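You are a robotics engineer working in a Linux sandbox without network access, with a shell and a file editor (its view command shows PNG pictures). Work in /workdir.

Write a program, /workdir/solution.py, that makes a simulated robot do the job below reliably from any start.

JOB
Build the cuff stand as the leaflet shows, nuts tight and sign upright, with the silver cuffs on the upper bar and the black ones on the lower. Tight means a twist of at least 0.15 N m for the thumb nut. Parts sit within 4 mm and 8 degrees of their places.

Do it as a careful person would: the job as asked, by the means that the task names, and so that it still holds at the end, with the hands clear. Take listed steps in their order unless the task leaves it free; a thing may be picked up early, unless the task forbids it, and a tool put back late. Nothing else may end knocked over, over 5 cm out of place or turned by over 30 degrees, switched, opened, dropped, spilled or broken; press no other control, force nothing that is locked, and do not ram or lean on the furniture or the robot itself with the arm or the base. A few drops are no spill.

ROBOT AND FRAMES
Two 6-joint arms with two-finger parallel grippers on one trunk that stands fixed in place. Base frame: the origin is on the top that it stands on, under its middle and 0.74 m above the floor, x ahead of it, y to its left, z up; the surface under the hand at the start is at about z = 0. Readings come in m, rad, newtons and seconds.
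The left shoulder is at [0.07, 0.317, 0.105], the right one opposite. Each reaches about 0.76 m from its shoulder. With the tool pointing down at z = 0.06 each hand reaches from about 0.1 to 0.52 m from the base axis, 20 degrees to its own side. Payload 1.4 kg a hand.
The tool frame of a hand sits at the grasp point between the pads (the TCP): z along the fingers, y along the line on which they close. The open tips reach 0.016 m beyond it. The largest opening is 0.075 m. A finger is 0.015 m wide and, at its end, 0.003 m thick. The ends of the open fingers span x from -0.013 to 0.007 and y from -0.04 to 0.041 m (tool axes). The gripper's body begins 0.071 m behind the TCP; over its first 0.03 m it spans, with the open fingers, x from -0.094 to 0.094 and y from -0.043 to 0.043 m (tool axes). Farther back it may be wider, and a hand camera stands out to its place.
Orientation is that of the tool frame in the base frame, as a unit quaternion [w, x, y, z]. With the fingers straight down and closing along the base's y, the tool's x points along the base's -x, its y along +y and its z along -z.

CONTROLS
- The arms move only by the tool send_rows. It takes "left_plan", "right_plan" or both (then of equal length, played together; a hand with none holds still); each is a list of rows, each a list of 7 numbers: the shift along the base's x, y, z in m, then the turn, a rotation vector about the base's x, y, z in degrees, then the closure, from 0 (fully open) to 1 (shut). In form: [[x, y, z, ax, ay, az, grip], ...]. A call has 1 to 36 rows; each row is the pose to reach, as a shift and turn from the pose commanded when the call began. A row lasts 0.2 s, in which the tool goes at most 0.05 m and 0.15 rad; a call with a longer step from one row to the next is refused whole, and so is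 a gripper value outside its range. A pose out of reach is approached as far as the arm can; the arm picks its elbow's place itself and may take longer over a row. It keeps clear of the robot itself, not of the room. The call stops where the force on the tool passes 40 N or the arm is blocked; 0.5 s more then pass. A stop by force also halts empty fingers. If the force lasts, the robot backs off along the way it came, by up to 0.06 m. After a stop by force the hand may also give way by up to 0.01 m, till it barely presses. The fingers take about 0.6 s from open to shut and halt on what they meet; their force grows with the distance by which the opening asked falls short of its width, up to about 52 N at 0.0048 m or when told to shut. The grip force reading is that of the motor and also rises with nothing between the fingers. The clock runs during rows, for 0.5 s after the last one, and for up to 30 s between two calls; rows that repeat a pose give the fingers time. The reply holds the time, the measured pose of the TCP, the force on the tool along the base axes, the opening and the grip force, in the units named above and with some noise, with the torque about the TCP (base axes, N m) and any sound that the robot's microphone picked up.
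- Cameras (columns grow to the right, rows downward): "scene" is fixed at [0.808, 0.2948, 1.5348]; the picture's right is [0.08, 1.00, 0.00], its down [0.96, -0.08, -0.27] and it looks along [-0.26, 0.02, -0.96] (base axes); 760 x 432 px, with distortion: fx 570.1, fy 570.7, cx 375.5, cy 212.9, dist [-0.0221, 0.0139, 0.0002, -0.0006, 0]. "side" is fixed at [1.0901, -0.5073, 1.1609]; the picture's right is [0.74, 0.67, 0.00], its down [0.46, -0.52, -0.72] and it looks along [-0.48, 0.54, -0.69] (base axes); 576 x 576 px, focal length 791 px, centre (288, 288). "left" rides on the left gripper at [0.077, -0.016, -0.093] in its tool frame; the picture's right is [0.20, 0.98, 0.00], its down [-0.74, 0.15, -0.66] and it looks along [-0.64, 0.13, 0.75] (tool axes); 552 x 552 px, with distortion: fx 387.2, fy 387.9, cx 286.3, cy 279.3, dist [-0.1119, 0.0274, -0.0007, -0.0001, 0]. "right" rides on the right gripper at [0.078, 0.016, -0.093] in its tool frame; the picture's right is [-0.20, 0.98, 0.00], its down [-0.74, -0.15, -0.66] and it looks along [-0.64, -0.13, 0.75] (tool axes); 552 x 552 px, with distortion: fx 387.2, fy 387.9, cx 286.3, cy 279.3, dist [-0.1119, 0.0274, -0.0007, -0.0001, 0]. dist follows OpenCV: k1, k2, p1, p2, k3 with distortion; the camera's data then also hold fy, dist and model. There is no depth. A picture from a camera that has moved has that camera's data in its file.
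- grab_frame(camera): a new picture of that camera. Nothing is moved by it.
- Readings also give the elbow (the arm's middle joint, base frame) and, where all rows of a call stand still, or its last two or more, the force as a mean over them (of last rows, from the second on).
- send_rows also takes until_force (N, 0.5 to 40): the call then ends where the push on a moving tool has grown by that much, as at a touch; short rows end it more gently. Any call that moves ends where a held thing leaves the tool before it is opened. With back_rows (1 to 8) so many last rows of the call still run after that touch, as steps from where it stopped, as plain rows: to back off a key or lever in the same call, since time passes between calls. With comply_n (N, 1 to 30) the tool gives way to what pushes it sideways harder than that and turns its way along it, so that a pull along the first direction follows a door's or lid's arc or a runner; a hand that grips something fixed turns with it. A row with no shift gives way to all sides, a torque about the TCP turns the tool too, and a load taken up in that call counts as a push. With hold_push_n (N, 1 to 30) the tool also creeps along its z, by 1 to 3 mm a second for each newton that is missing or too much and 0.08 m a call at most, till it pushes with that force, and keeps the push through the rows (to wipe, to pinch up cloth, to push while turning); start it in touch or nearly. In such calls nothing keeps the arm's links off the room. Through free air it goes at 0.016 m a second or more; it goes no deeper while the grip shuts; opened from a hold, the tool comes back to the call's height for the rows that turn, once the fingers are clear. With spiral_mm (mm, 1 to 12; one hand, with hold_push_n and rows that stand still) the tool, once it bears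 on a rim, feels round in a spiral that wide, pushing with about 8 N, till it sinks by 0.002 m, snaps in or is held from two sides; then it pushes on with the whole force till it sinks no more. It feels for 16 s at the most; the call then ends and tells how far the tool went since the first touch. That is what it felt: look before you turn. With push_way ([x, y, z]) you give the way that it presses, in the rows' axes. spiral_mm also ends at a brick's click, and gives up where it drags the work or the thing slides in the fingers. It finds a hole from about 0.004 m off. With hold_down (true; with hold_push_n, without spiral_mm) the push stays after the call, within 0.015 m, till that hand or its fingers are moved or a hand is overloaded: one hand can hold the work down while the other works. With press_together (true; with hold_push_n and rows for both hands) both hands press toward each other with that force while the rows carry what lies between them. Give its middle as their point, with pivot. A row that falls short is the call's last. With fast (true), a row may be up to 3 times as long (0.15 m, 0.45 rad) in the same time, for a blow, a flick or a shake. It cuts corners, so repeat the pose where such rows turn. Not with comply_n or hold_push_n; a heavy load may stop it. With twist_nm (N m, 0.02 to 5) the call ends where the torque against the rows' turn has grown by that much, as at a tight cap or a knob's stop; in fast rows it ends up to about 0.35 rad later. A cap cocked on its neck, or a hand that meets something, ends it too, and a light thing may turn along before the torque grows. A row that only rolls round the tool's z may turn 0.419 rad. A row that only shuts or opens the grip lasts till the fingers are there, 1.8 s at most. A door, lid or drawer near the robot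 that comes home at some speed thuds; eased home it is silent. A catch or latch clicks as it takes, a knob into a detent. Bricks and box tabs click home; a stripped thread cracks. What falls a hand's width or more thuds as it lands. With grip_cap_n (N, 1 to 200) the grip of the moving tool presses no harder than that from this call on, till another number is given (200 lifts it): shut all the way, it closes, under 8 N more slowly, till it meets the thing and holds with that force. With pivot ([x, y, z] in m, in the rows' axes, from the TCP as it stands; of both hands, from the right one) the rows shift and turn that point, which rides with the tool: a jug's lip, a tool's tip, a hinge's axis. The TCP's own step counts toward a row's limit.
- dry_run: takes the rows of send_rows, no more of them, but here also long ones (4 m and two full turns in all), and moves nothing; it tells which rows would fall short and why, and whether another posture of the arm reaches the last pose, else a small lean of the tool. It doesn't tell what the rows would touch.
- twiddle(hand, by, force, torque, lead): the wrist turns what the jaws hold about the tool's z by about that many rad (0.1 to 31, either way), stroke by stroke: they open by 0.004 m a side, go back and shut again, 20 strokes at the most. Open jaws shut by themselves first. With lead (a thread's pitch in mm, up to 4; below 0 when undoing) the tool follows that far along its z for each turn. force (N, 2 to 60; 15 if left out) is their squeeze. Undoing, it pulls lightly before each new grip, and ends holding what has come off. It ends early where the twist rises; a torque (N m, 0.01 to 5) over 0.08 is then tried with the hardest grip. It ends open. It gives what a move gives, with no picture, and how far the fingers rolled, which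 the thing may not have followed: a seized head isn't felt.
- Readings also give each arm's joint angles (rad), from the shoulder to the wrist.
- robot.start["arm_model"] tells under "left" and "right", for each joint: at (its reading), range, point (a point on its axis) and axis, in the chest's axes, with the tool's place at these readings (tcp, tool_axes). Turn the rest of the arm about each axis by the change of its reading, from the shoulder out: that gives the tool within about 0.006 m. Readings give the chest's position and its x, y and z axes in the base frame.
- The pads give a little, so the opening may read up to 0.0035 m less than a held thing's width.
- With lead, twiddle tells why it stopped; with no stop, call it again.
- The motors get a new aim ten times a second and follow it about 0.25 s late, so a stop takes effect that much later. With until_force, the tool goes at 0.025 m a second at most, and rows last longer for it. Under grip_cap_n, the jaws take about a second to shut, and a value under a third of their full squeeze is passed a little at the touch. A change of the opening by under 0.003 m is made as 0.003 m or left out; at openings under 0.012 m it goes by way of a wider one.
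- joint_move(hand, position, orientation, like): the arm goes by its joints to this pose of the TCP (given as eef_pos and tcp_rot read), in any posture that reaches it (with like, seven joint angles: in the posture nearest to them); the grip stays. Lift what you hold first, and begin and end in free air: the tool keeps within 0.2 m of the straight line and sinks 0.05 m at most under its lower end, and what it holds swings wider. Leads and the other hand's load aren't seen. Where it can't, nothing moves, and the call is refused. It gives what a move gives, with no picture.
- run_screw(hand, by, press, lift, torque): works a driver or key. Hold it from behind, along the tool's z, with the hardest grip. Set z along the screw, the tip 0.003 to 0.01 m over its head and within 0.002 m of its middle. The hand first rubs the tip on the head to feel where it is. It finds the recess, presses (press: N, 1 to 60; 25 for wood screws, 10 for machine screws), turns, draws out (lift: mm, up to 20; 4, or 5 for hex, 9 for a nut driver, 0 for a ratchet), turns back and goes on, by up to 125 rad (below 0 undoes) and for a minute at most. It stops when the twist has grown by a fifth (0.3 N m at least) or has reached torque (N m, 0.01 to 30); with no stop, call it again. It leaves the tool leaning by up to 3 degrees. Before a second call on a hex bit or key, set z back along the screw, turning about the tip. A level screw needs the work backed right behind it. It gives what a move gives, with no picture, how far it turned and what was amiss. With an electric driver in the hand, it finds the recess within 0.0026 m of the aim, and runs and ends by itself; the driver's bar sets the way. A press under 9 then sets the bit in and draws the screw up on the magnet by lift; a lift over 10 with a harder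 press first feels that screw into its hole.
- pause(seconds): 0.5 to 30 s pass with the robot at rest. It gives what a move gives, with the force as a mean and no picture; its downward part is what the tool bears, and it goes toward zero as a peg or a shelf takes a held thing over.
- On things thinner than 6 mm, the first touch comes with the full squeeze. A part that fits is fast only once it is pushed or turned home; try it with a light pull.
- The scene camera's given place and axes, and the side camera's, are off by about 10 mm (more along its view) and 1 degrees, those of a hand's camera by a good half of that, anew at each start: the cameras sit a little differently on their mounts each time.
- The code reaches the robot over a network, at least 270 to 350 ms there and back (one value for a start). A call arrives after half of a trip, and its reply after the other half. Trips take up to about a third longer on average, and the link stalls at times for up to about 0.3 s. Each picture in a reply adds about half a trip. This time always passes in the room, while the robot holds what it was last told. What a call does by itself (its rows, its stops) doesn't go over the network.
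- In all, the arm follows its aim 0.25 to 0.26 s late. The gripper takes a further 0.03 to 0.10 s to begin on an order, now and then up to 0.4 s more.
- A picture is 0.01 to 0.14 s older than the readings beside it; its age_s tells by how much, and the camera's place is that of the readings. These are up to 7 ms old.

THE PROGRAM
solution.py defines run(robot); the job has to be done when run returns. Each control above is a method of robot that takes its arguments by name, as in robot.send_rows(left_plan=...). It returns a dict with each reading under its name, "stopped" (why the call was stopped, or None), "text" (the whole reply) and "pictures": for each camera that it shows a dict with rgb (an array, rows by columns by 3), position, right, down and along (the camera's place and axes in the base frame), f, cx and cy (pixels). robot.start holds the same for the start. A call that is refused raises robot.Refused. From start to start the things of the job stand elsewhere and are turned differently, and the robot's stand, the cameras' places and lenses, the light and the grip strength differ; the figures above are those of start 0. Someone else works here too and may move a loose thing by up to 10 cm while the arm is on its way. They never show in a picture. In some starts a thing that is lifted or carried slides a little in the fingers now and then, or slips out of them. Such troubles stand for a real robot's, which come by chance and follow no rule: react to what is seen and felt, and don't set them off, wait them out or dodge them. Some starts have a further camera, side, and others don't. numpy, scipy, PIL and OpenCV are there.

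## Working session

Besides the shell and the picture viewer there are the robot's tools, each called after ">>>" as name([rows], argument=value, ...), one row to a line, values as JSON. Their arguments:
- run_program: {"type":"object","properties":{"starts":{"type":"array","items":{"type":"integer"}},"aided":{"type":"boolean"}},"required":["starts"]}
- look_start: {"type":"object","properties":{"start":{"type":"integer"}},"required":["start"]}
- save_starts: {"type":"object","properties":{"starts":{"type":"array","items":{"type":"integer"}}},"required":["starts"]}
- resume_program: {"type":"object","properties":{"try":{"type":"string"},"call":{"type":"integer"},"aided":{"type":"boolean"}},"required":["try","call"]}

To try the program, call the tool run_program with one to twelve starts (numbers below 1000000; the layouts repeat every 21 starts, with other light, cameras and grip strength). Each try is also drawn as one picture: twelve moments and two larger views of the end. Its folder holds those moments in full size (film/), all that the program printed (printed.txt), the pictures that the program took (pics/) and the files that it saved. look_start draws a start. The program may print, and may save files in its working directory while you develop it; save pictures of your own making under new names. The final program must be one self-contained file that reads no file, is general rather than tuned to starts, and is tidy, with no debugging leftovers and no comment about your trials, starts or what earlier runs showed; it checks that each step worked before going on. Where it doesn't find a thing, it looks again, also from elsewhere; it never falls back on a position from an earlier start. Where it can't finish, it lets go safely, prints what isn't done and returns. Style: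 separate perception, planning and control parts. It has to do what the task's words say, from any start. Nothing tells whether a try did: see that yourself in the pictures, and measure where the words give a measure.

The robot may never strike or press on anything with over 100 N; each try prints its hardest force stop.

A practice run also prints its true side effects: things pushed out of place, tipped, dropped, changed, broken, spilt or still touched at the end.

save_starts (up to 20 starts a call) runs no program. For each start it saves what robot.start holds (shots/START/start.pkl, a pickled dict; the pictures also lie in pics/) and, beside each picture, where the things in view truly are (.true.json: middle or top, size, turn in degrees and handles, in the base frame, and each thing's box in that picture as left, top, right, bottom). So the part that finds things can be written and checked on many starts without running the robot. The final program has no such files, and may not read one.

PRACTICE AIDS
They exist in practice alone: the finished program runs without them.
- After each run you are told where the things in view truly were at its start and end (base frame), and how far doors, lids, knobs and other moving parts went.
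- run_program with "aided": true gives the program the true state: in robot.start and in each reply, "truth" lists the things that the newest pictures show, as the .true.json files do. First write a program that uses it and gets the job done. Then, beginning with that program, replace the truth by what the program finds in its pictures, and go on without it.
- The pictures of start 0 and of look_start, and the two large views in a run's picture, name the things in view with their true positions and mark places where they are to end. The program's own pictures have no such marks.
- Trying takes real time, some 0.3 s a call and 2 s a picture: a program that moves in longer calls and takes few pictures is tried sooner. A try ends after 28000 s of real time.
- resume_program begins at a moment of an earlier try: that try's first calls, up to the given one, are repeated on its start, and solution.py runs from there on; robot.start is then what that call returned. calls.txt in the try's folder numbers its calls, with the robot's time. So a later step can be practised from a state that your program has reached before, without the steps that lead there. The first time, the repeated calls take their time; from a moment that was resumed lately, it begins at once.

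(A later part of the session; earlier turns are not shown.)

```bash
cd /workdir && cat src/a_geometry.py src/b_arm.py
```

```text
import functools
import itertools
from collections import namedtuple

import cv2
import numpy as np
from scipy.spatial import ConvexHull
from scipy.spatial.transform import Rotation

MM = 0.001
DEG = np.pi / 180
X, Y, Z = np.eye(3)


class Trouble(Exception):
    """A step did not work, or there is no way to do it."""


# ----------------------------------------------------------------------------------------------
# Geometry: poses are 4 x 4 matrices, small motions are (shift, rotation vector) in a pose's axes
# ----------------------------------------------------------------------------------------------

def unit(v):
    v = np.asarray(v, float)
    return v / np.maximum(np.linalg.norm(v, axis=-1, keepdims=True), 1e-12)


def wrap(angle, period=2 * np.pi):
    return (angle + period / 2) % period - period / 2


def pose(at=(0, 0, 0), axes=None):
    T = np.eye(4)
    T[:3, 3] = at
    if axes is not None:
        T[:3, :3] = axes
    return T


def shift(x=0.0, y=0.0, z=0.0):
    return pose((x, y, z))


def turn(axis, angle):
    return pose(axes=cv2.Rodrigues(np.asarray(axis, float) * angle)[0])


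def inverse(T):
    return pose(-T[:3, :3].T @ T[:3, 3], T[:3, :3].T)


def carry(T, points):
    """Points from a pose's axes to those that it is given in; T may be a stack of poses."""
    if T.ndim == 2:
        return np.asarray(points) @ T[:3, :3].T + T[:3, 3]
    return points @ np.swapaxes(T[..., :3, :3], -1, -2) + T[..., None, :3, 3]


def rotation_vector(R):
    v = np.array([R[2, 1] - R[1, 2], R[0, 2] - R[2, 0], R[1, 0] - R[0, 1]]) / 2
    sine, cosine = np.linalg.norm(v), (np.trace(R) - 1) / 2
    if cosine < -0.9:
        return Rotation.from_matrix(R).as_rotvec()
    return v * (np.arctan2(sine, cosine) / sine if sine > 1e-9 else 1.0)


def nudged(T, motion):
    return T @ pose(motion[:3], cv2.Rodrigues(np.array(motion[3:6], float))[0])


def motion_between(A, B):
    """The small motion m for which nudged(A, m) is B."""
    D = inverse(A) @ B
    return np.r_[D[:3, 3], rotation_vector(D[:3, :3])]


def blend(A, B, share):
    return nudged(A, share * motion_between(A, B))


def apart(A, B):
    """Distance and angle between two poses."""
    m = motion_between(A, B)
    return np.linalg.norm(m[:3]), np.linalg.norm(m[3:])


def heading(v):
    return np.arctan2(v[1], v[0])


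def lean(T):
    """Angle between a pose's z and the vertical."""
    return np.arccos(np.clip(T[2, 2], -1, 1))


def spread(shifts, turns):
    """Covariance of a small motion from its standard deviations in mm and degrees."""
    return np.diag(np.r_[np.broadcast_to(shifts, 3) * MM, np.broadcast_to(turns, 3) * DEG] ** 2)


class Solid:
    """A convex piece, with its face planes and its edges."""

    def __init__(self, corners, round_about=None):
        self.corners, self.round_about = np.asarray(corners, float), round_about
        hull = ConvexHull(self.corners)
        _, first = np.unique(np.round(hull.equations * [1, 1, 1, 10], 4) + 0.0, axis=0, return_index=True)
        self.planes = hull.equations[first]
        self.centre = (self.corners.min(0) + self.corners.max(0)) / 2
        self.half = np.ptp(self.corners, axis=0) / 2
        self.radius = np.linalg.norm(self.corners - self.centre, axis=1).max()
        self.edges = []
        for i, (facet, neighbours) in enumerate(zip(hull.simplices, hull.neighbors)):
            for k, j in enumerate(neighbours):
                a, b = hull.equations[i, :3], hull.equations[j, :3]
                if i < j and a @ b < 0.9999:
                    self.edges.append((*self.corners[np.delete(facet, k)], a, b))

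    def distance(self, points):
        """Distance from the box or cylinder around the piece; negative inside."""
        off = np.abs(points - self.centre)
        if self.round_about is None:
            beyond = off - self.half
        else:
            i, j, k = np.roll([0, 1, 2], -self.round_about)
            beyond = np.stack([off[..., i] - self.half[i], np.hypot(off[..., j], off[..., k]) - self.half[j]], -1)
        return np.linalg.norm(np.maximum(beyond, 0), axis=-1) + np.minimum(beyond.max(-1), 0)

    def blocks(self, points, eye, margin):
        """Whether the sight lines from the points to the eye pass through the piece."""
        start = points @ self.planes[:, :3].T + self.planes[:, 3] - margin
        slope = self.planes[:, :3] @ eye + self.planes[:, 3] - margin - start
        cross = -start / np.where(np.abs(slope) < 1e-12, 1e-12, slope)
        enter = np.where(slope < 0, cross, 0).max(1)
        leave = np.where(slope >= 0, cross, 1).min(1)
        return enter < leave


def box(xs, ys, zs, rounding=0.0):
    """A box from its ranges in mm; a single number is a width about zero."""
    ranges = [(-r / 2, r / 2) if np.isscalar(r) else r for r in (xs, ys, zs)]
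    corners = np.array(list(itertools.product(*ranges)), float)
    if rounding:
        signs = np.array(list(itertools.product((-1, 1), repeat=3)))
        insets = [order for inset in ((0, 0.732, 0.732), (0.268, 0.268, 0.732)) for order in itertools.permutations(inset)]
        corners = np.vstack([corners - rounding * signs * inset for inset in sorted(set(insets))])
    return Solid(corners * MM)


def prism(sides, levels, axis=2):
    """A regular prism or cone from (place along the axis, width across flats) pairs in mm."""
    angles = (np.arange(sides) + 0.5) * 2 * np.pi / sides
    grow = 0.5 / np.cos(np.pi / sides) if sides == 4 else 0.5
    corners = [(grow * w * np.cos(a), grow * w * np.sin(a), h) for h, w in levels for a in angles]
    return Solid(np.roll(np.array(corners), axis - 2, axis=1) * MM, axis if sides > 4 else None)


def outline(corners, normal, closed=True):
    """Edges drawn on a face, such as the rim of a hole, from corners in mm."""
    corners, normal = np.array(corners, float) * MM, np.array(normal, float)
    pairs = zip(corners, np.roll(corners, -1, 0)) if closed else zip(corners, corners[1:])
    return [(a, b, normal, normal) for a, b in pairs]


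def rectangle(x, y, width, depth, z, up=1):
    corners = [(x + i * width / 2, y + j * depth / 2, z) for i, j in ((-1, -1), (1, -1), (1, 1), (-1, 1))]
    return outline(corners, up * Z)


def circle(diameter, z, up=1):
    angles = np.arange(16) * np.pi / 8
    return outline([(diameter / 2 * np.cos(a), diameter / 2 * np.sin(a), z) for a in angles], up * Z)


class Shape:
    """Convex pieces, with points along their edges that are matched to pictures."""
    roughness = 1.0

    def __init__(self, solids, marks=(), spacing=2.0, edges=None, bare=False, swell=0.15):
        self.solids, self.bare, self.swell = list(solids), bare, swell * MM
        edges = [e for s in self.solids for e in s.edges] if edges is None else edges
        rows = []
        for a, b, left, right in [*edges, *marks]:
            length = np.linalg.norm(b - a)
            count = max(1, round(length / (spacing * MM)))
            for share in (np.arange(count) + 0.5) / count:
                rows.append(np.r_[a + share * (b - a), (b - a) / length, left, right])
        self.points, self.tangents, self.left, self.right = np.split(np.array(rows), 4, axis=1)
        bend = (self.left * self.right).sum(1)
        self.sharp = (bend < 0.85) | (bend > 0.99999)
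        self.corners = np.vstack([s.corners for s in self.solids])
        self.radius = np.linalg.norm(self.corners, axis=1).max()

    def distance(self, points):
        return np.min([s.distance(points) for s in self.solids], axis=0)

    def blocks(self, points, eye, margin):
        hidden = np.zeros(len(points), bool)
        rays = unit(points - eye)
        for solid in self.solids:
            near = np.linalg.norm(np.cross(rays, solid.centre - eye), axis=1) < solid.radius + 2 * abs(margin)
            if near.any():
                hidden[near] |= solid.blocks(points[near], eye, margin)
        return hidden

    def seen_from(self, eye):
        """Indices of the edge points that show from there."""
        rays = unit(eye - self.points)
        left, right = (rays * self.left).sum(1), (rays * self.right).sum(1)
        shown = np.flatnonzero(np.where(self.sharp, np.maximum(left, right) > 0.03, left * right < 0))
        if self.bare:
            return shown
        starts = self.points[shown] + rays[shown] * 0.6 * MM
        return shown[~self.blocks(starts, eye, -0.05 * MM)]


class Ring(Shape):
    """An open ring of beads about x, gap down. Only its outline is matched; else it counts as a cylinder."""
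    roughness = 1.6

    def __init__(self, length, width, bore, gap):
        angles = np.linspace(gap - np.pi, np.pi - gap, 19)
        self.ways = np.c_[0 * angles, np.sin(angles), np.cos(angles)]
        self.wall = Shape(Solid([(x * X + across * way) / 2 * MM for x in (-length, length) for across in (bore, width)
                                 for way in pair]) for pair in zip(self.ways, self.ways[1:]))
        edges = [edge for plate in self.wall.solids for edge in plate.edges]
        super().__init__([prism(24, [(-length / 2, width), (length / 2, width)], 0)], edges=edges, spacing=3, swell=0.4)

    def seen_from(self, eye):
        rays = unit(self.points - eye)
        aside = unit(np.cross(rays, self.tangents)) * 0.15 * MM
        left, right = (self.wall.blocks(self.points + 0.1 * rays + k * aside, eye, 0) for k in (-1, 1))
        return np.flatnonzero(left != right)
from a_geometry import *  # dev


# ----------------------------------------------------------------------------------------------
# The left arm: kinematics, its errors, and the room that it takes up
# ----------------------------------------------------------------------------------------------

CAMERA_MOUNT = pose((0.0776, -0.0162, -0.0935), Rotation.from_matrix(
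    [[0.2037, -0.7385, -0.6427], [0.9790, 0.1536, 0.1337], [0.0, -0.6565, 0.7543]]).as_matrix())
FULL_OPENING = 0.075
FINGER_TIP = 0.015


class Arm:
    """Closed-form kinematics, measured off the robot's arm model. Works on stacks of postures."""

    def __init__(self, model, chest):
        self.joints = [i for i, axis in enumerate(model['axis']) if np.linalg.norm(axis) > 0.5]
        self.limits = np.array(model['range'])[self.joints]
        square = np.array([0, 0, 1, 0, 1, 0]) * np.pi / 2
        T, points = pose(), []
        for i, angle in zip(self.joints, square):
            point = np.add(model['point'][i], chest)
            points.append(carry(T, point))
            T = T @ pose(point) @ turn(unit(model['axis'][i]), angle - model['at'][i]) @ pose(-point)
        tcp = carry(T, np.add(model['tcp'], chest))
        self.foot = points[0] * [1, 1, 0]
        self.shoulder = (points[1] - self.foot)[[0, 2]]
        self.upper = points[2][2] - points[1][2]
        self.fore = (points[3] - points[2])[[0, 2]]
        self.wrist = points[4][0] - points[3][0]
        self.tool = np.array([points[5][2] - tcp[2], 0, tcp[0] - points[4][0]])

    def chain(self, q):
        """Tool poses, and the shoulder, elbow, forearm ends, wrist centre and the wrist's axes."""
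        q = np.asarray(q, float)
        q1, q2, q3, q4, q5, q6 = np.moveaxis(q[..., None], -2, 0)
        out, side = np.cos(q1) * X - np.sin(q1) * Y, np.sin(q1) * X + np.cos(q1) * Y

        def pitched(angle):
            return np.cos(angle) * out - np.sin(angle) * Z, np.sin(angle) * out + np.cos(angle) * Z

        shoulder = self.foot + self.shoulder[0] * out + self.shoulder[1] * Z
        elbow = shoulder + self.upper * pitched(q2)[1]
        ahead, up = pitched(q2 + q3 - np.pi / 2)
        knuckle = elbow + self.fore[1] * up
        bend = knuckle + self.fore[0] * ahead
        ahead, up = pitched(q2 + q3 + q4 - np.pi / 2)
        centre = bend + self.wrist * ahead
        z, across = np.sin(q5) * ahead - np.cos(q5) * side, np.cos(q5) * ahead + np.sin(q5) * side
        x, y = -np.cos(q6) * up - np.sin(q6) * across, np.cos(q6) * across - np.sin(q6) * up
        T = np.zeros(q.shape[:-1] + (4, 4))
        T[..., :3, :] = np.stack([x, y, z, centre + self.tool[0] * x + self.tool[2] * z], axis=-1)
        T[..., 3, 3] = 1
        return T, (shoulder, elbow, knuckle, bend, centre, side, up)

    def forward(self, q):
        return self.chain(q)[0]

    def backward(self, T):
        """Postures for tool poses, not held to the joints' limits; NaN where out of reach."""
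        x, _, z, at = np.moveaxis(np.asarray(T)[..., :3, :], -1, 0)
        centre = at - self.tool[0] * x - self.tool[2] * z - self.foot
        q1 = -np.arctan2(centre[..., 1], centre[..., 0])
        cos, sin = np.cos(q1)[..., None], np.sin(q1)[..., None]
        out, side = cos * X - sin * Y, sin * X + cos * Y
        q5 = np.arccos(np.clip(-(z * side).sum(-1), -1, 1))
        pitch = np.arctan2(-z[..., 2], (z * out).sum(-1))
        up = np.sin(pitch)[..., None] * out + np.cos(pitch)[..., None] * Z
        q6 = np.arctan2((x * np.cross(z, up)).sum(-1), -(x * up).sum(-1))
        far = (centre * out).sum(-1) - self.shoulder[0] - self.wrist * np.cos(pitch)
        high = centre[..., 2] - self.shoulder[1] + self.wrist * np.sin(pitch)
        fore = np.linalg.norm(self.fore)
        cosine = (far ** 2 + high ** 2 - self.upper ** 2 - fore ** 2) / (2 * self.upper * fore)
        fold = np.where(np.abs(cosine) < 1, np.arccos(np.clip(cosine, -1, 1)), np.nan)
        q2 = np.arctan2(far, high) - np.arctan2(fore * np.sin(fold), self.upper + fore * np.cos(fold))
        q3 = fold + np.arctan2(self.fore[1], self.fore[0])
        return np.stack([q1, q2, q3, pitch - q2 - q3 + np.pi / 2, q5, q6], axis=-1)

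    def weight_torques(self, q, load):
        """Rough torque of gravity on each joint (N m), with a load (kg) at the fingers."""
        T, (shoulder, elbow, knuckle, bend, centre, side, up) = self.chain(q)
        z, tcp = T[..., :3, 2], T[..., :3, 3]
        masses = [(1, (shoulder + elbow) / 2, 1.4), (2, (knuckle + bend) / 2, 1.0), (3, (bend + centre) / 2, 0.45),
                  (5, centre + 0.045 * z + 0.002 * T[..., :3, 0], 0.95), (5, tcp, load)]
        joints = [(shoulder, 0 * side), (shoulder, side), (elbow, side), (bend, side), (centre, up), (centre, -z)]
        return np.stack([sum(9.81 * mass * (axis * np.cross(Z, at - point)).sum(-1)
                             for link, at, mass in masses if link >= j)
                         for j, (point, axis) in enumerate(joints)], axis=-1)

    def room(self, q):
        """Least distance of any joint from the end of its useful range (rad); negative if beyond."""
        low = np.maximum(self.limits[:, 0], [-1.9, -0.85, 0.42, -1.5, 0.25, -3])
        high = np.minimum(self.limits[:, 1], [1.3, 2.0, 2.75, 2.0, 2.89, 3])
        return np.nan_to_num(np.minimum(q - low, high - q).min(-1), nan=-1.0)

    def link_balls(self, q):
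        """Centres and radii of balls that cover the upper arm, the forearm and the wrist."""
        _, (shoulder, elbow, knuckle, bend, centre, side, up) = self.chain(q)
        balls = [(shoulder + s * (elbow - shoulder), 0.04) for s in np.linspace(0, 1, 7)]
        balls += [(knuckle + s * (bend - knuckle), 0.038) for s in np.linspace(0, 1, 7)]
        balls += [(bend + k * 0.025 * side, 0.04) for k in (-1, 1)]
        balls += [(centre + 0.06 * up, 0.042), ((centre + bend) / 2 + 0.045 * up, 0.04)]
        return np.stack([b[0] for b in balls], axis=-2), np.array([b[1] for b in balls])


FINGER_SECTIONS = [(15.4, -6, 2.8), (0, -16.7, 5.0), (-13, -28.5, 7.6), (-34, -48, 16), (-47, -68, 21),
                   (-55, -94, 24), (-71, -94, 24)]
FINGER_FRONT = 7.3
FINGER_OUTLINE = [(7.54, 19.77, -42.93), (7.15, 7.57, -12.83), (7.0, 2.78, 15.02), (6.45, -0.06, 14.21),
                  (-4.03, -0.02, 14.27), (-16.54, -0.06, 0.16), (-47.84, 2.08, -34.42)]


def hand_shape(opening):
    """The hand as its own camera sees it; only the fingers' outline is matched to pictures."""
    solids, edges = [box((-85, 14), 130, (-95, -61))], []
    for sign in (-1, 1):
        def place(x, y, z):
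            return np.array([x, sign * (opening / 2 / MM + y), z]) * MM

        for sections in (FINGER_SECTIONS[:3], FINGER_SECTIONS[2:5], FINGER_SECTIONS[4:]):
            solids.append(Solid([place(x, y, z) for z, back, thick in sections
                                 for x in (FINGER_FRONT, back) for y in (max(-0.06 * z, 0), thick)]))
        corners = np.array([place(*c) for c in FINGER_OUTLINE])
        for a, b in list(zip(corners, corners[1:]))[:6 if opening > (0.055 if sign < 0 else 0.03) else 2]:
            toward = unit(CAMERA_MOUNT[:3, 3] - a)
            edges.append((a + 0.1 * (b - a), b + 0.1 * (a - b), toward, toward))
    return Shape(solids), Shape(solids, edges=edges, spacing=1.5, bare=True, swell=0.001)


def finger_balls():
    """Balls (x, y, z, radius in the tool's axes) that cover the shut fingers."""
    balls = []
    levels, backs, thicks = np.array(FINGER_SECTIONS[::-1], float).T
    for z in (14, 10, 6, 1, -5, -12, -20, -29, -39, -50, -61):
        back, radius = np.interp(z, levels, backs), np.interp(z, levels, thicks) / 2
        for x in np.linspace(FINGER_FRONT - radius, back + radius, int((FINGER_FRONT - back) / (radius + 4)) + 2):
            balls += [(x, sign * radius, z, radius) for sign in (-1, 1)]
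    return np.array(balls) * MM


def palm_balls():
    """The same for the gripper's body, the wrist and the camera on its stalk."""
    balls = [(x, y, -81, 13) for x in np.linspace(-82, 2, 5) for y in np.linspace(-36, 36, 5)]
    balls += [(-44, 0, z, 33) for z in range(-110, -200, -20)] + [(-78, 0, -103, 22)]
    balls += [(82 - 100 * s, -17 + 13 * s, -105 - 20 * s, 8) for s in np.linspace(0.2, 1, 7)] + [(82, -17, -103, 20)]
    return np.array(balls) * MM


FINGER_BALLS, PALM_BALLS = finger_balls(), palm_balls()


def opened_fingers(openings):
    """The finger balls' centres for each opening."""
    return FINGER_BALLS[:, :3] + np.sign(FINGER_BALLS[:, 1:2]) * Y * np.asarray(openings)[..., None, None] / 2
```

```bash
cd /workdir && cat src/d_parts.py src/c_vision.py
```

```text
from b_arm import *  # dev


# ----------------------------------------------------------------------------------------------
# The parts: their shapes (mm), how they may be held, and where the leaflet puts them
# ----------------------------------------------------------------------------------------------

BOARD_TOP = 0.009
BASE_HEIGHT = 0.026
SLOT_Y, SLOT_DEPTH, SHORT_Y, TALL_Y, HOLE = -63.2, 10, -22.2, 51.95, 14.95
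SHORT_BODY, TALL_BODY, TENON, SPIGOT, STUD = 60, 145, 19, 46, 10
BAR_LENGTH, BAR_WIDTH, NUT_HEIGHT, THREAD, PITCH = 228, 46, 12.2, 6.5, 1
CUFF_LENGTH, CUFF_WIDTH, CUFF_BORE, CUFF_GAP, CUFF_PLACE = 45, 65, 59, 24 * DEG, 56


def turns(axes, angles):
    """A stack of poses, turned about the axes by the angles."""
    T = np.tile(np.eye(4), (len(angles), 1, 1))
    T[:, :3, :3] = Rotation.from_rotvec(np.asarray(axes) * np.asarray(angles)[:, None]).as_matrix()
    return T


def shifts(x=0.0, y=0.0, z=0.0):
    """A stack of poses, shifted by so many mm."""
    offsets = np.stack(np.broadcast_arrays(x, y, z), axis=-1) * MM
    T = np.tile(np.eye(4), offsets.shape[:-1] + (1, 1))
    T[..., :3, 3] = offsets
    return T


def pinch(random, count, tilt, depths):
    """Tool poses that pinch the origin along y from above, tilted about y by up to so many degrees."""
    depth = random.uniform(*depths, count)
    return (turns(Z, np.pi * random.integers(2, size=count)) @ turns(Y, random.uniform(-tilt, tilt, count) * DEG)
            @ turn(Y, np.pi) @ shifts(x=4.5 - 0.42 * depth, z=-depth))


class Kind:
    """A sort of part. Its z is up once it is fitted; twins are the turns that leave it the same."""
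    weight = 0.0
    squeeze = 30
    blur = spread(0.15, 0.1)
    twins = [pose()]
    rests = []

    def grasps(self, random, count):
        """Tool poses in the part's axes, the width held, and how much each is to be avoided."""
        raise NotImplementedError


class Board(Kind):
    shape = Shape([box(840, 340, (-9, 0))], spacing=8)


class Holder(Kind):
    shape = Shape([box(60, 40, (0, 14))])


class Base(Kind):
    shape = Shape([box(200, 156, (-26, 0))], rectangle(0, SHORT_Y, HOLE, HOLE, 0) + rectangle(0, TALL_Y, HOLE, HOLE, 0)
                  + rectangle(0, SLOT_Y, 82, 4.2, 0), 3)
    balls = np.array([(x, y, -24, 2) for x in np.linspace(-98, 98, 13) for y in np.linspace(-76, 76, 10)]) * MM
    weight, squeeze = 0.75, 200
    blur = spread(0.1, 0.03)
    rests = [shift(z=BASE_HEIGHT)]
    hole_grasps = [(shift(y=(SHORT_Y + TALL_Y) / 2 * MM) @ turn(Z, side) @ shift(x=-offset * MM)
                    @ turn(Y, (180 - tilt) * DEG) @ shift(x=-0.007, z=-0.0155), cost)
                   for tilt, offset, cost in ((38, 1, 0), (28, 3, 1), (18, 4.5, 2.5)) for side in (0, np.pi)]


class Sign(Kind):
    shape = Shape([box(80, 3, 45.3, 0.9)])
    balls = np.array([(x, 0, z, 2) for x in np.linspace(-38, 38, 9) for z in (-20.5, -10, 0, 10, 20.5)]) * MM
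    twins = [pose(), turn(Z, np.pi)]
    weight = 0.015

    def grasps(self, random, count):
        x, z = random.uniform(-25, 25, count), random.uniform(3, 14, count)
        G = shifts(x=x, z=z) @ pinch(random, count, 60, (4, 9))
        return G, np.full(count, 3 * MM), (x / 25) ** 2 + 1 + G[:, 2, 2]


class Post(Kind):
    twins = [turn(Z, k * np.pi / 2) for k in range(4)]
    squeeze = 200

    def __init__(self, body):
        self.body, top = body, body + SPIGOT
        self.shape = Shape([prism(4, [(-TENON, 11.5), (2.85 - TENON, 14.1), (0, 14.1)]), box(20, 20, (0, body), 1.05),
                            prism(4, [(body, 10.05), (top - 5, 10.05), (top, 5.5)]),
                            prism(16, [(top, 5.4), (top + STUD - 0.8, 5.4), (top + STUD, 4)])], spacing=1.2)
        self.balls = np.array([(0, 0, z, 10 if 10 <= z <= body - 10 else 7)
                               for z in range(7 - TENON, top + STUD, 8)]) * MM
        self.weight = 0.03 + 0.0003 * body
        self.rests = [shift(z=0.01) @ turn(Y, np.pi / 2) @ shift(z=-body / 2 * MM)]

    def grasps(self, random, count):
        z = random.uniform(12, self.body - 7, count)
        G = (shifts(z=z) @ turns(Z, np.pi / 2 * random.integers(4, size=count)) @ turn(Y, np.pi / 2)
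             @ pinch(random, count, 50, (6, 11)))
        return G, np.full(count, 20 * MM), ((z - 45) / 30) ** 2


class Bar(Kind):
    shape = Shape([box(34, BAR_WIDTH, BAR_WIDTH, 1.3), prism(48, [(-114, 33), (-106.2, 45), (106.2, 45), (114, 33)], 0)],
                  rectangle(0, 0, 11.3, 11.3, 23) + rectangle(0, 0, 11.3, 11.3, -23, -1))
    balls = np.array([(x, 0, 0, 23) for x in np.linspace(-95, 95, 15)]) * MM
    twins = [pose(), turn(Z, np.pi), turn(X, np.pi), turn(Y, np.pi)]
    weight, squeeze = 0.15, 50
    rests = [shift(z=0.023)]

    def grasps(self, random, count):
        on_block = random.random(count) < 0.4
        x = np.where(on_block, random.uniform(-5, 5, count), random.choice([-1, 1], count) * random.uniform(29, 40, count))
        roll = np.where(on_block, np.pi / 2 * random.integers(4, size=count), random.uniform(-np.pi, np.pi, count))
        G = (shifts(x=x) @ turns(X, roll) @ shifts(z=on_block * random.uniform(0, 12, count))
             @ pinch(random, count, 42, (2, 10)))
        return G, np.full(count, BAR_WIDTH * MM), (x / 30) ** 2


class Nut(Kind):
    shape = Shape([prism(24, [(-6.1, 23.7), (6.1, 23.7)])], circle(6.55, 6.1) + circle(6.55, -6.1, -1), 1.5)
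    balls = np.array([(6 * np.cos(a), 6 * np.sin(a), 0, 6) for a in np.arange(6) * np.pi / 3]) * MM
    twins = [turn(Z, k * np.pi / 12) @ flip for flip in (pose(), turn(X, np.pi)) for k in range(24)]
    weight = 0.04
    rests = [shift(z=0.006)]

    def grasps(self, random, count):
        G = (turns(X, np.pi * random.integers(2, size=count)) @ turns(Z, random.uniform(0, np.pi, count))
             @ shifts(z=random.uniform(1, 3, count)) @ pinch(random, count, 42, (8, 12)))
        return G, np.full(count, 24 * MM), 0 * G[:, 0, 0]


class Cuff(Kind):
    twins = [pose(), turn(Z, np.pi)]
    weight, squeeze = 0.06, 25
    blur = spread(0.8, 1)

    def __init__(self):
        self.shape = Ring(CUFF_LENGTH - 1, CUFF_WIDTH, CUFF_BORE, CUFF_GAP)
        self.balls = np.array([(*(x * X + (CUFF_WIDTH + CUFF_BORE) / 4 * way), 1.5)
                               for x in (-21, 0, 21) for way in self.shape.ways]) * MM
        self.rests = [shift(z=CUFF_WIDTH / 2 * np.cos(CUFF_GAP) * MM)]

    def grasps(self, random, count):
        by_rims = random.random(count) < 0.5
        x = random.uniform(-8, 8, count)
        across = shifts(x=x) @ turns(X, random.uniform(-40, 40, count) * DEG) @ pinch(random, count, 80, (3, 9))
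        rims = (turns(X, random.uniform(-100, 100, count) * DEG) @ shifts(z=(CUFF_WIDTH + CUFF_BORE) / 4)
                @ turn(Z, np.pi / 2) @ pinch(random, count, 25, (8, 10)))
        return (np.where(by_rims[:, None, None], rims, across), np.where(by_rims, CUFF_LENGTH, CUFF_WIDTH) * MM,
                np.where(by_rims, 1.0, (x / 12) ** 2))


BOARD, HOLDER, BASE, SIGN, BAR, NUT = Board(), Holder(), Base(), Sign(), Bar(), Nut()
SHORT_POST, TALL_POST, SILVER_CUFF, BLACK_CUFF = Post(SHORT_BODY), Post(TALL_BODY), Cuff(), Cuff()

Step = namedtuple('Step', 'name kind seat way')


def from_above(travel, y=0.0, z=0.0):
    """A way down onto a place: well over it, just before the parts meet, half on, home."""
    return shifts(y=y, z=z + np.array([travel + 14, travel + 3, travel / 2, 0]))


def onto_stud(body):
    """A nut's way down to the start of the thread, and a first turn on it."""
    way = from_above(STUD - THREAD, z=body + BAR_WIDTH + THREAD + NUT_HEIGHT / 2)
    return np.concatenate([way, way[-1] @ turns(Z, np.array([-20, -40, -60]) * DEG)])


def from_end(side):
    """A cuff's way along a bar: off its end, just before it, half on, at its place, hanging."""
    clear = (BAR_LENGTH + CUFF_LENGTH) / 2
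    return shifts(x=side * np.array([clear + 20, clear + 6, clear - 40, CUFF_PLACE, CUFF_PLACE]),
                  z=np.array([0, 0, 0, 0, (BAR_WIDTH - CUFF_BORE) / 2]))


LEAFLET = [
    Step('sign', SIGN, 'base', from_above(SLOT_DEPTH, SLOT_Y, 22.5 - SLOT_DEPTH)),
    Step('short post', SHORT_POST, 'base', from_above(TENON, SHORT_Y)),
    Step('tall post', TALL_POST, 'base', from_above(TENON, TALL_Y)),
    Step('lower bar', BAR, 'short post', from_above(SPIGOT + STUD, z=SHORT_BODY + BAR_WIDTH / 2)),
    Step('upper bar', BAR, 'tall post', from_above(SPIGOT + STUD, z=TALL_BODY + BAR_WIDTH / 2)),
    Step('lower nut', NUT, 'short post', onto_stud(SHORT_BODY)),
    Step('upper nut', NUT, 'tall post', onto_stud(TALL_BODY)),
    Step('first silver cuff', SILVER_CUFF, 'upper bar', from_end(1)),
    Step('second silver cuff', SILVER_CUFF, 'upper bar', from_end(-1)),
    Step('first black cuff', BLACK_CUFF, 'lower bar', from_end(1)),
    Step('second black cuff', BLACK_CUFF, 'lower bar', from_end(-1)),
]
from d_parts import *  # dev


# ----------------------------------------------------------------------------------------------
# Perception: pictures, and matching a shape's edges to them
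# ----------------------------------------------------------------------------------------------

def sample(image, pixels):
    """The image's values at fractional pixels."""
    flat = np.float32(pixels).reshape(-1, 2)
    count = len(flat)
    grid = np.resize(flat, (count // 1000 + 1, 1000, 2))
    values = cv2.remap(image, grid, None, cv2.INTER_LINEAR, borderMode=cv2.BORDER_REPLICATE)
    return values.reshape(-1, *image.shape[2:])[:count].reshape(*np.shape(pixels)[:-1], *image.shape[2:])


class Picture:
    DIRECTIONS, GAMMA = 12, 2.2

    def __init__(self, data):
        self.data, self.rgb = data, np.float32(data['rgb'])
        self.size = np.array(self.rgb.shape[1::-1])
        self.focal = np.array([data['f'], data.get('fy', data['f'])])
        self.centre = np.array([data['cx'], data['cy']])
        self.lens = np.array(data.get('dist', np.zeros(5)), float)
        axes = np.array([data['right'], data['down'], data['along']]).T
        self.given_pose = pose(data['position'], Rotation.from_matrix(axes).as_matrix())
        smooth = cv2.GaussianBlur(self.rgb, (0, 0), 0.8)
        red, green, blue = np.moveaxis(smooth, 2, 0)
        total = red + green + blue + 60
        self.tones = np.dstack([np.sqrt(total / 100), 3 * (red - green) / total,
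                                1.5 * (red + green - 2 * blue) / total])
        self.slopes = [cv2.Scharr(self.tones, -1, 1 - k, k, scale=1 / 32) for k in (0, 1)]
        self.light = cv2.GaussianBlur((self.rgb / 255) ** self.GAMMA, (0, 0), 0.6)
        self.edge_maps = {}

    def beads(self):
        """The picture at half its size, bright where it shows a fine pattern and dark elsewhere."""
        disc = cv2.getStructuringElement(cv2.MORPH_ELLIPSE, (9, 9))
        grey = cv2.GaussianBlur(np.sqrt(self.rgb.mean(2) / 255), (0, 0), 0.6)
        fine = cv2.morphologyEx(grey, cv2.MORPH_CLOSE, disc) - cv2.morphologyEx(grey, cv2.MORPH_OPEN, disc)
        fine = cv2.morphologyEx(cv2.morphologyEx(fine, cv2.MORPH_CLOSE, disc), cv2.MORPH_OPEN, disc)
        level = cv2.resize(np.clip(fine / 0.05 - 0.6, 0, 1), None, fx=0.5, fy=0.5, interpolation=cv2.INTER_AREA)
        (f, fy), (cx, cy) = self.focal / 2, self.centre / 2 - 0.25
        return Picture({**self.data, 'rgb': np.dstack([150 + 100 * level] * 3), 'f': f, 'fy': fy, 'cx': cx, 'cy': cy})

    def project(self, points):
        """Pixels of points that are given in the camera's axes."""
        flat = points[..., :2] / np.maximum(points[..., 2:], 1e-3)
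        x, y = flat[..., :1], flat[..., 1:]
        k1, k2, p1, p2, k3 = self.lens
        r2 = np.minimum(x * x + y * y, 1.6)
        skew = np.clip(2 * (p1 * y + p2 * x), -0.01, 0.01)
        bent = flat * (1 + r2 * (k1 + r2 * (k2 + r2 * k3)) + skew) + r2 * np.array([p2, p1])
        return bent * self.focal + self.centre

    def rays(self, pixels):
        matrix = np.array([[self.focal[0], 0, self.centre[0]], [0, self.focal[1], self.centre[1]], [0, 0, 1]])
        flat = cv2.undistortPoints(np.reshape(pixels, (-1, 1, 2)).astype(float), matrix, self.lens)[:, 0]
        return np.c_[flat, np.ones(len(flat))]

    def contains(self, pixels, border=4):
        return ((pixels > border) & (pixels < self.size - 1 - border)).all(-1)

    def edge_map(self, reach):
        """For each edge direction, how near (within about reach pixels) a clear edge is: 0 to 1."""
        if reach not in self.edge_maps:
            if reach == 1:
                maps = self._thin_edges()
            else:
                maps = self.edge_map(reach // 2)
                kernel = cv2.getStructuringElement(cv2.MORPH_ELLIPSE, (reach // 2 * 2 + 1,) * 2)
                maps = [cv2.blur(cv2.dilate(m, kernel), kernel.shape) for m in maps]
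            self.edge_maps[reach] = np.array(maps)
        return self.edge_maps[reach]

    def _thin_edges(self):
        gx, gy = self.slopes
        along, across = (gx * gx - gy * gy).sum(2), 2 * (gx * gy).sum(2)
        strength = np.sqrt(np.hypot(along, across))
        angle = np.arctan2(across, along) / 2
        grid, step = np.float32(np.mgrid[:self.size[1], :self.size[0]][::-1]), (np.cos(angle), np.sin(angle))
        beside = [cv2.remap(strength, *(grid + k * np.array(step)), cv2.INTER_LINEAR) for k in (-1, 1)]
        floor = np.median(strength)
        clear = np.maximum(strength - 1.5 * floor, 0)
        clear = clear / (clear + 0.015) * (strength >= np.maximum(*beside))
        maps = [clear * np.maximum(np.cos(2 * (angle - k * np.pi / self.DIRECTIONS)), 0) ** 4
                for k in range(self.DIRECTIONS)]
        return [np.minimum(2 * cv2.GaussianBlur(np.float32(m), (0, 0), 0.9), 1) for m in maps]

    def edges_across(self, pixels, normals, reach):
        """Offset along each normal to the likeliest edge, and that edge's clearness from 0 to 1."""
        steps = np.arange(-reach - 1, reach + 1.01, 0.5)
        tangents = normals[:, ::-1] * [1, -1]
        line = pixels[:, None] + steps[:, None] * normals[:, None]
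        gx, gy = (np.mean([sample(g, line + k * tangents[:, None]) for k in (-1.2, 0, 1.2)], axis=0)
                  for g in self.slopes)
        across = np.linalg.norm(gx * normals[:, :1, None] + gy * normals[:, 1:, None], axis=2)
        along = np.linalg.norm(gx * tangents[:, :1, None] + gy * tangents[:, 1:, None], axis=2)
        before, middle, after = across[:, :-2], across[:, 1:-1], across[:, 2:]
        clear = np.maximum(middle - 1.5 * along[:, 1:-1] - 0.003, 0) * ((middle >= before) & (middle > after))
        clear = clear / (clear + 0.015)
        best = (clear * np.exp(-0.5 * (steps[1:-1] / (0.7 * reach)) ** 2)).argmax(1)
        return self._settle(pixels, normals, tangents, steps[best + 1]), clear[np.arange(len(best)), best]

    def _settle(self, pixels, normals, tangents, offsets):
        """Moves each offset to where the light changes fastest; blur does not shift that place."""
        steps = np.arange(-2.5, 2.6, 0.5)
        line = pixels[:, None] + (offsets[:, None] + steps)[..., None] * normals[:, None]
        light = np.mean([sample(self.light, line + k * tangents[:, None]) for k in (-1.2, 0, 1.2)], axis=0)
        change = np.linalg.norm(light[:, 2:] - light[:, :-2], axis=2)
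        change = np.maximum(change - 0.6 * change[:, 2:-2].max(1, keepdims=True), 0) + 1e-9
        return offsets + change @ steps[1:-1] / change.sum(1)


class Sight:
    """The edge points of a shape that show in a picture when the shape is at T (camera's axes)."""

    def __init__(self, picture, shape, T, screens):
        self.picture = picture
        shown = shape.seen_from(inverse(T)[:3, 3])
        points = carry(T, shape.points[shown])
        keep = (points[:, 2] > 0.02) & picture.contains(picture.project(points))
        for screen, S, margin in screens:
            back = inverse(S)
            keep[keep] = ~screen.blocks(carry(back, points[keep]), back[:3, 3], margin)
        shown = shown[keep]
        self.points, self.tangents = shape.points[shown], shape.tangents[shown]
        self.outward = (shape.left[shown] + shape.right[shown]) / 2
        self.move(T)

    def move(self, T):
        """Pixels, edge normals and the pixels' change with a small motion of the shape."""
        project = self.picture.project
        points = carry(T, self.points)
        self.pixels = project(points)
        gain = np.stack([(project(points + 1e-5 * axis) - self.pixels) / 1e-5 for axis in T[:3, :3].T], axis=2)
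        along = np.einsum('nij,nj->ni', gain, self.tangents)
        self.normals = unit(along[:, ::-1] * [1, -1])
        self.weights = np.linalg.norm(along, axis=1) * points[:, 2] / self.picture.focal[0]
        self.gains = np.concatenate([gain, np.cross(self.points[:, None], gain)], axis=2)

    def doubt(self, covariance):
        """How many pixels the edges may be off."""
        return np.sqrt(np.einsum('nij,jk,nik->n', self.gains, covariance, self.gains).mean())


class Match:
    """A shape's pose in the camera's axes, what the picture tells about it, and how well it fits."""

    def __init__(self, T, information=None, share=0.0, count=0):
        self.T, self.share, self.count = T, share, count
        self.information = np.zeros((6, 6)) if information is None else information


def search_edges(picture, shape, T, covariance, screens, random):
    """Coarse search: the few poses within the covariance whose edges lie best on the picture's."""
    sight = Sight(picture, shape, T, screens)
    if len(sight.points) < 8 or sight.doubt(covariance) < 1.5:
        return [T]
    pick = random.permutation(len(sight.points))[:160]
    points, normals, weights = sight.points[pick], sight.normals[pick], sight.weights[pick]
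    layer = np.round(np.arctan2(normals[:, 1], normals[:, 0]) / np.pi * picture.DIRECTIONS).astype(int)
    layer %= picture.DIRECTIONS
    weights = weights / np.sqrt(np.bincount(layer // 2)[layer // 2])
    root = np.linalg.cholesky(covariance + 1e-14 * np.eye(6))
    doubt = sight.doubt(covariance)

    def scores(draws, reach):
        motions = draws @ root.T
        turned = np.einsum('kij,nj->kni', Rotation.from_rotvec(motions[:, 3:]).as_matrix(), points)
        pixels = picture.project(carry(T, turned + motions[:, None, :3]))
        u, v = np.moveaxis(np.clip(np.round(pixels), 0, picture.size - 1).astype(int), 2, 0)
        hits = np.where(picture.contains(pixels, 0), picture.edge_map(reach)[layer, v, u], 0.2)
        return hits @ weights / weights.sum() - 0.004 * (draws ** 2).sum(1)

    reaches = [r for r in (16, 8, 4, 2, 1) if r <= max(doubt / 1.5, 2)]
    draws = 1.3 * random.standard_normal((1500, 6))
    flat = sight.gains[pick].reshape(-1, 6) @ root
    for reach in reaches:
        stride = np.linalg.cholesky(np.linalg.inv(np.eye(6) * 3 + flat.T @ flat / len(pick) / (0.5 * reach) ** 2))
        for _ in range(3):
            best = distinct(draws[np.argsort(-scores(draws, reach))], flat[::8], 0.6 * reach, 20)
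            draws = np.vstack([best, np.repeat(best, 25, 0) + random.standard_normal((25 * len(best), 6)) @ stride.T])
    best = distinct(draws[np.argsort(-scores(draws, 1))], flat[::8], 2.0, 3)
    return [nudged(T, root @ draw) for draw in best]


def distinct(draws, gains, gap, count):
    """The first draws that differ from one another by gap pixels."""
    places = draws[:400] @ gains.T
    free, chosen = np.ones(len(places), bool), []
    while free.any() and len(chosen) < count:
        chosen.append(free.argmax())
        free &= ((places - places[chosen[-1]]) ** 2).mean(1) > gap ** 2
    return draws[chosen]


def refine_edges(picture, shape, T, expected, covariance, screens):
    """Fine fit of the edges, starting at T and held lightly to the expected pose.

    A seventh unknown lets the shape swell, so that its apparent size does not count for too much."""
    prior = np.diag(np.r_[np.zeros(6), shape.swell ** -2])
    prior[:6, :6] = np.linalg.inv(covariance + 1e-14 * np.eye(6))
    for step, reach in enumerate((4, 3, 3, 2, 2, 2)):
        if step % 2 == 0:
            sight = Sight(picture, shape, T, screens)
            if len(sight.points) < 8:
                return Match(expected)
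        offsets, clear = picture.edges_across(sight.pixels, sight.normals, round(reach * shape.roughness))
        gains = np.einsum('ni,nij->nj', sight.normals, sight.gains)
        gains = np.c_[gains, (gains[:, :3] * sight.outward).sum(1)]
        worth = sight.weights * min(1.0, 25 / sight.weights.sum()) / (0.6 * shape.roughness) ** 2
        motion, pull = np.zeros(7), prior @ np.r_[motion_between(T, expected), 0]
        for _ in range(4):
            weights = worth * clear / (1 + ((offsets - gains @ motion) / (0.3 * reach * shape.roughness)) ** 2) ** 2
            information = (gains.T * weights) @ gains
            motion = np.linalg.solve(information + prior, gains.T @ (weights * offsets) + pull)
        T = nudged(T, motion)
        sight.move(T)
    hits = np.minimum(clear / 0.4, 1) * np.exp(-0.5 * ((offsets - gains @ motion) / shape.roughness) ** 2)
    shared = information[:6, 6]
    information = information[:6, :6] - np.outer(shared, shared) / (information + prior)[6, 6]
    return Match(T, information, hits @ sight.weights / sight.weights.sum(), len(hits))


def match_edges(picture, shape, expected, covariance, screens=()):
    picture = picture.beads if isinstance(shape, Ring) else picture
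    random = np.random.default_rng(0)
    prior = np.linalg.inv(covariance + 1e-14 * np.eye(6))

    def merit(match):
        off = motion_between(expected, match.T)
        return match.share - 0.004 * off @ prior @ off

    starts = search_edges(picture, shape, expected, covariance, screens, random)
    return max((refine_edges(picture, shape, T, expected, covariance, screens) for T in starts), key=merit)
```

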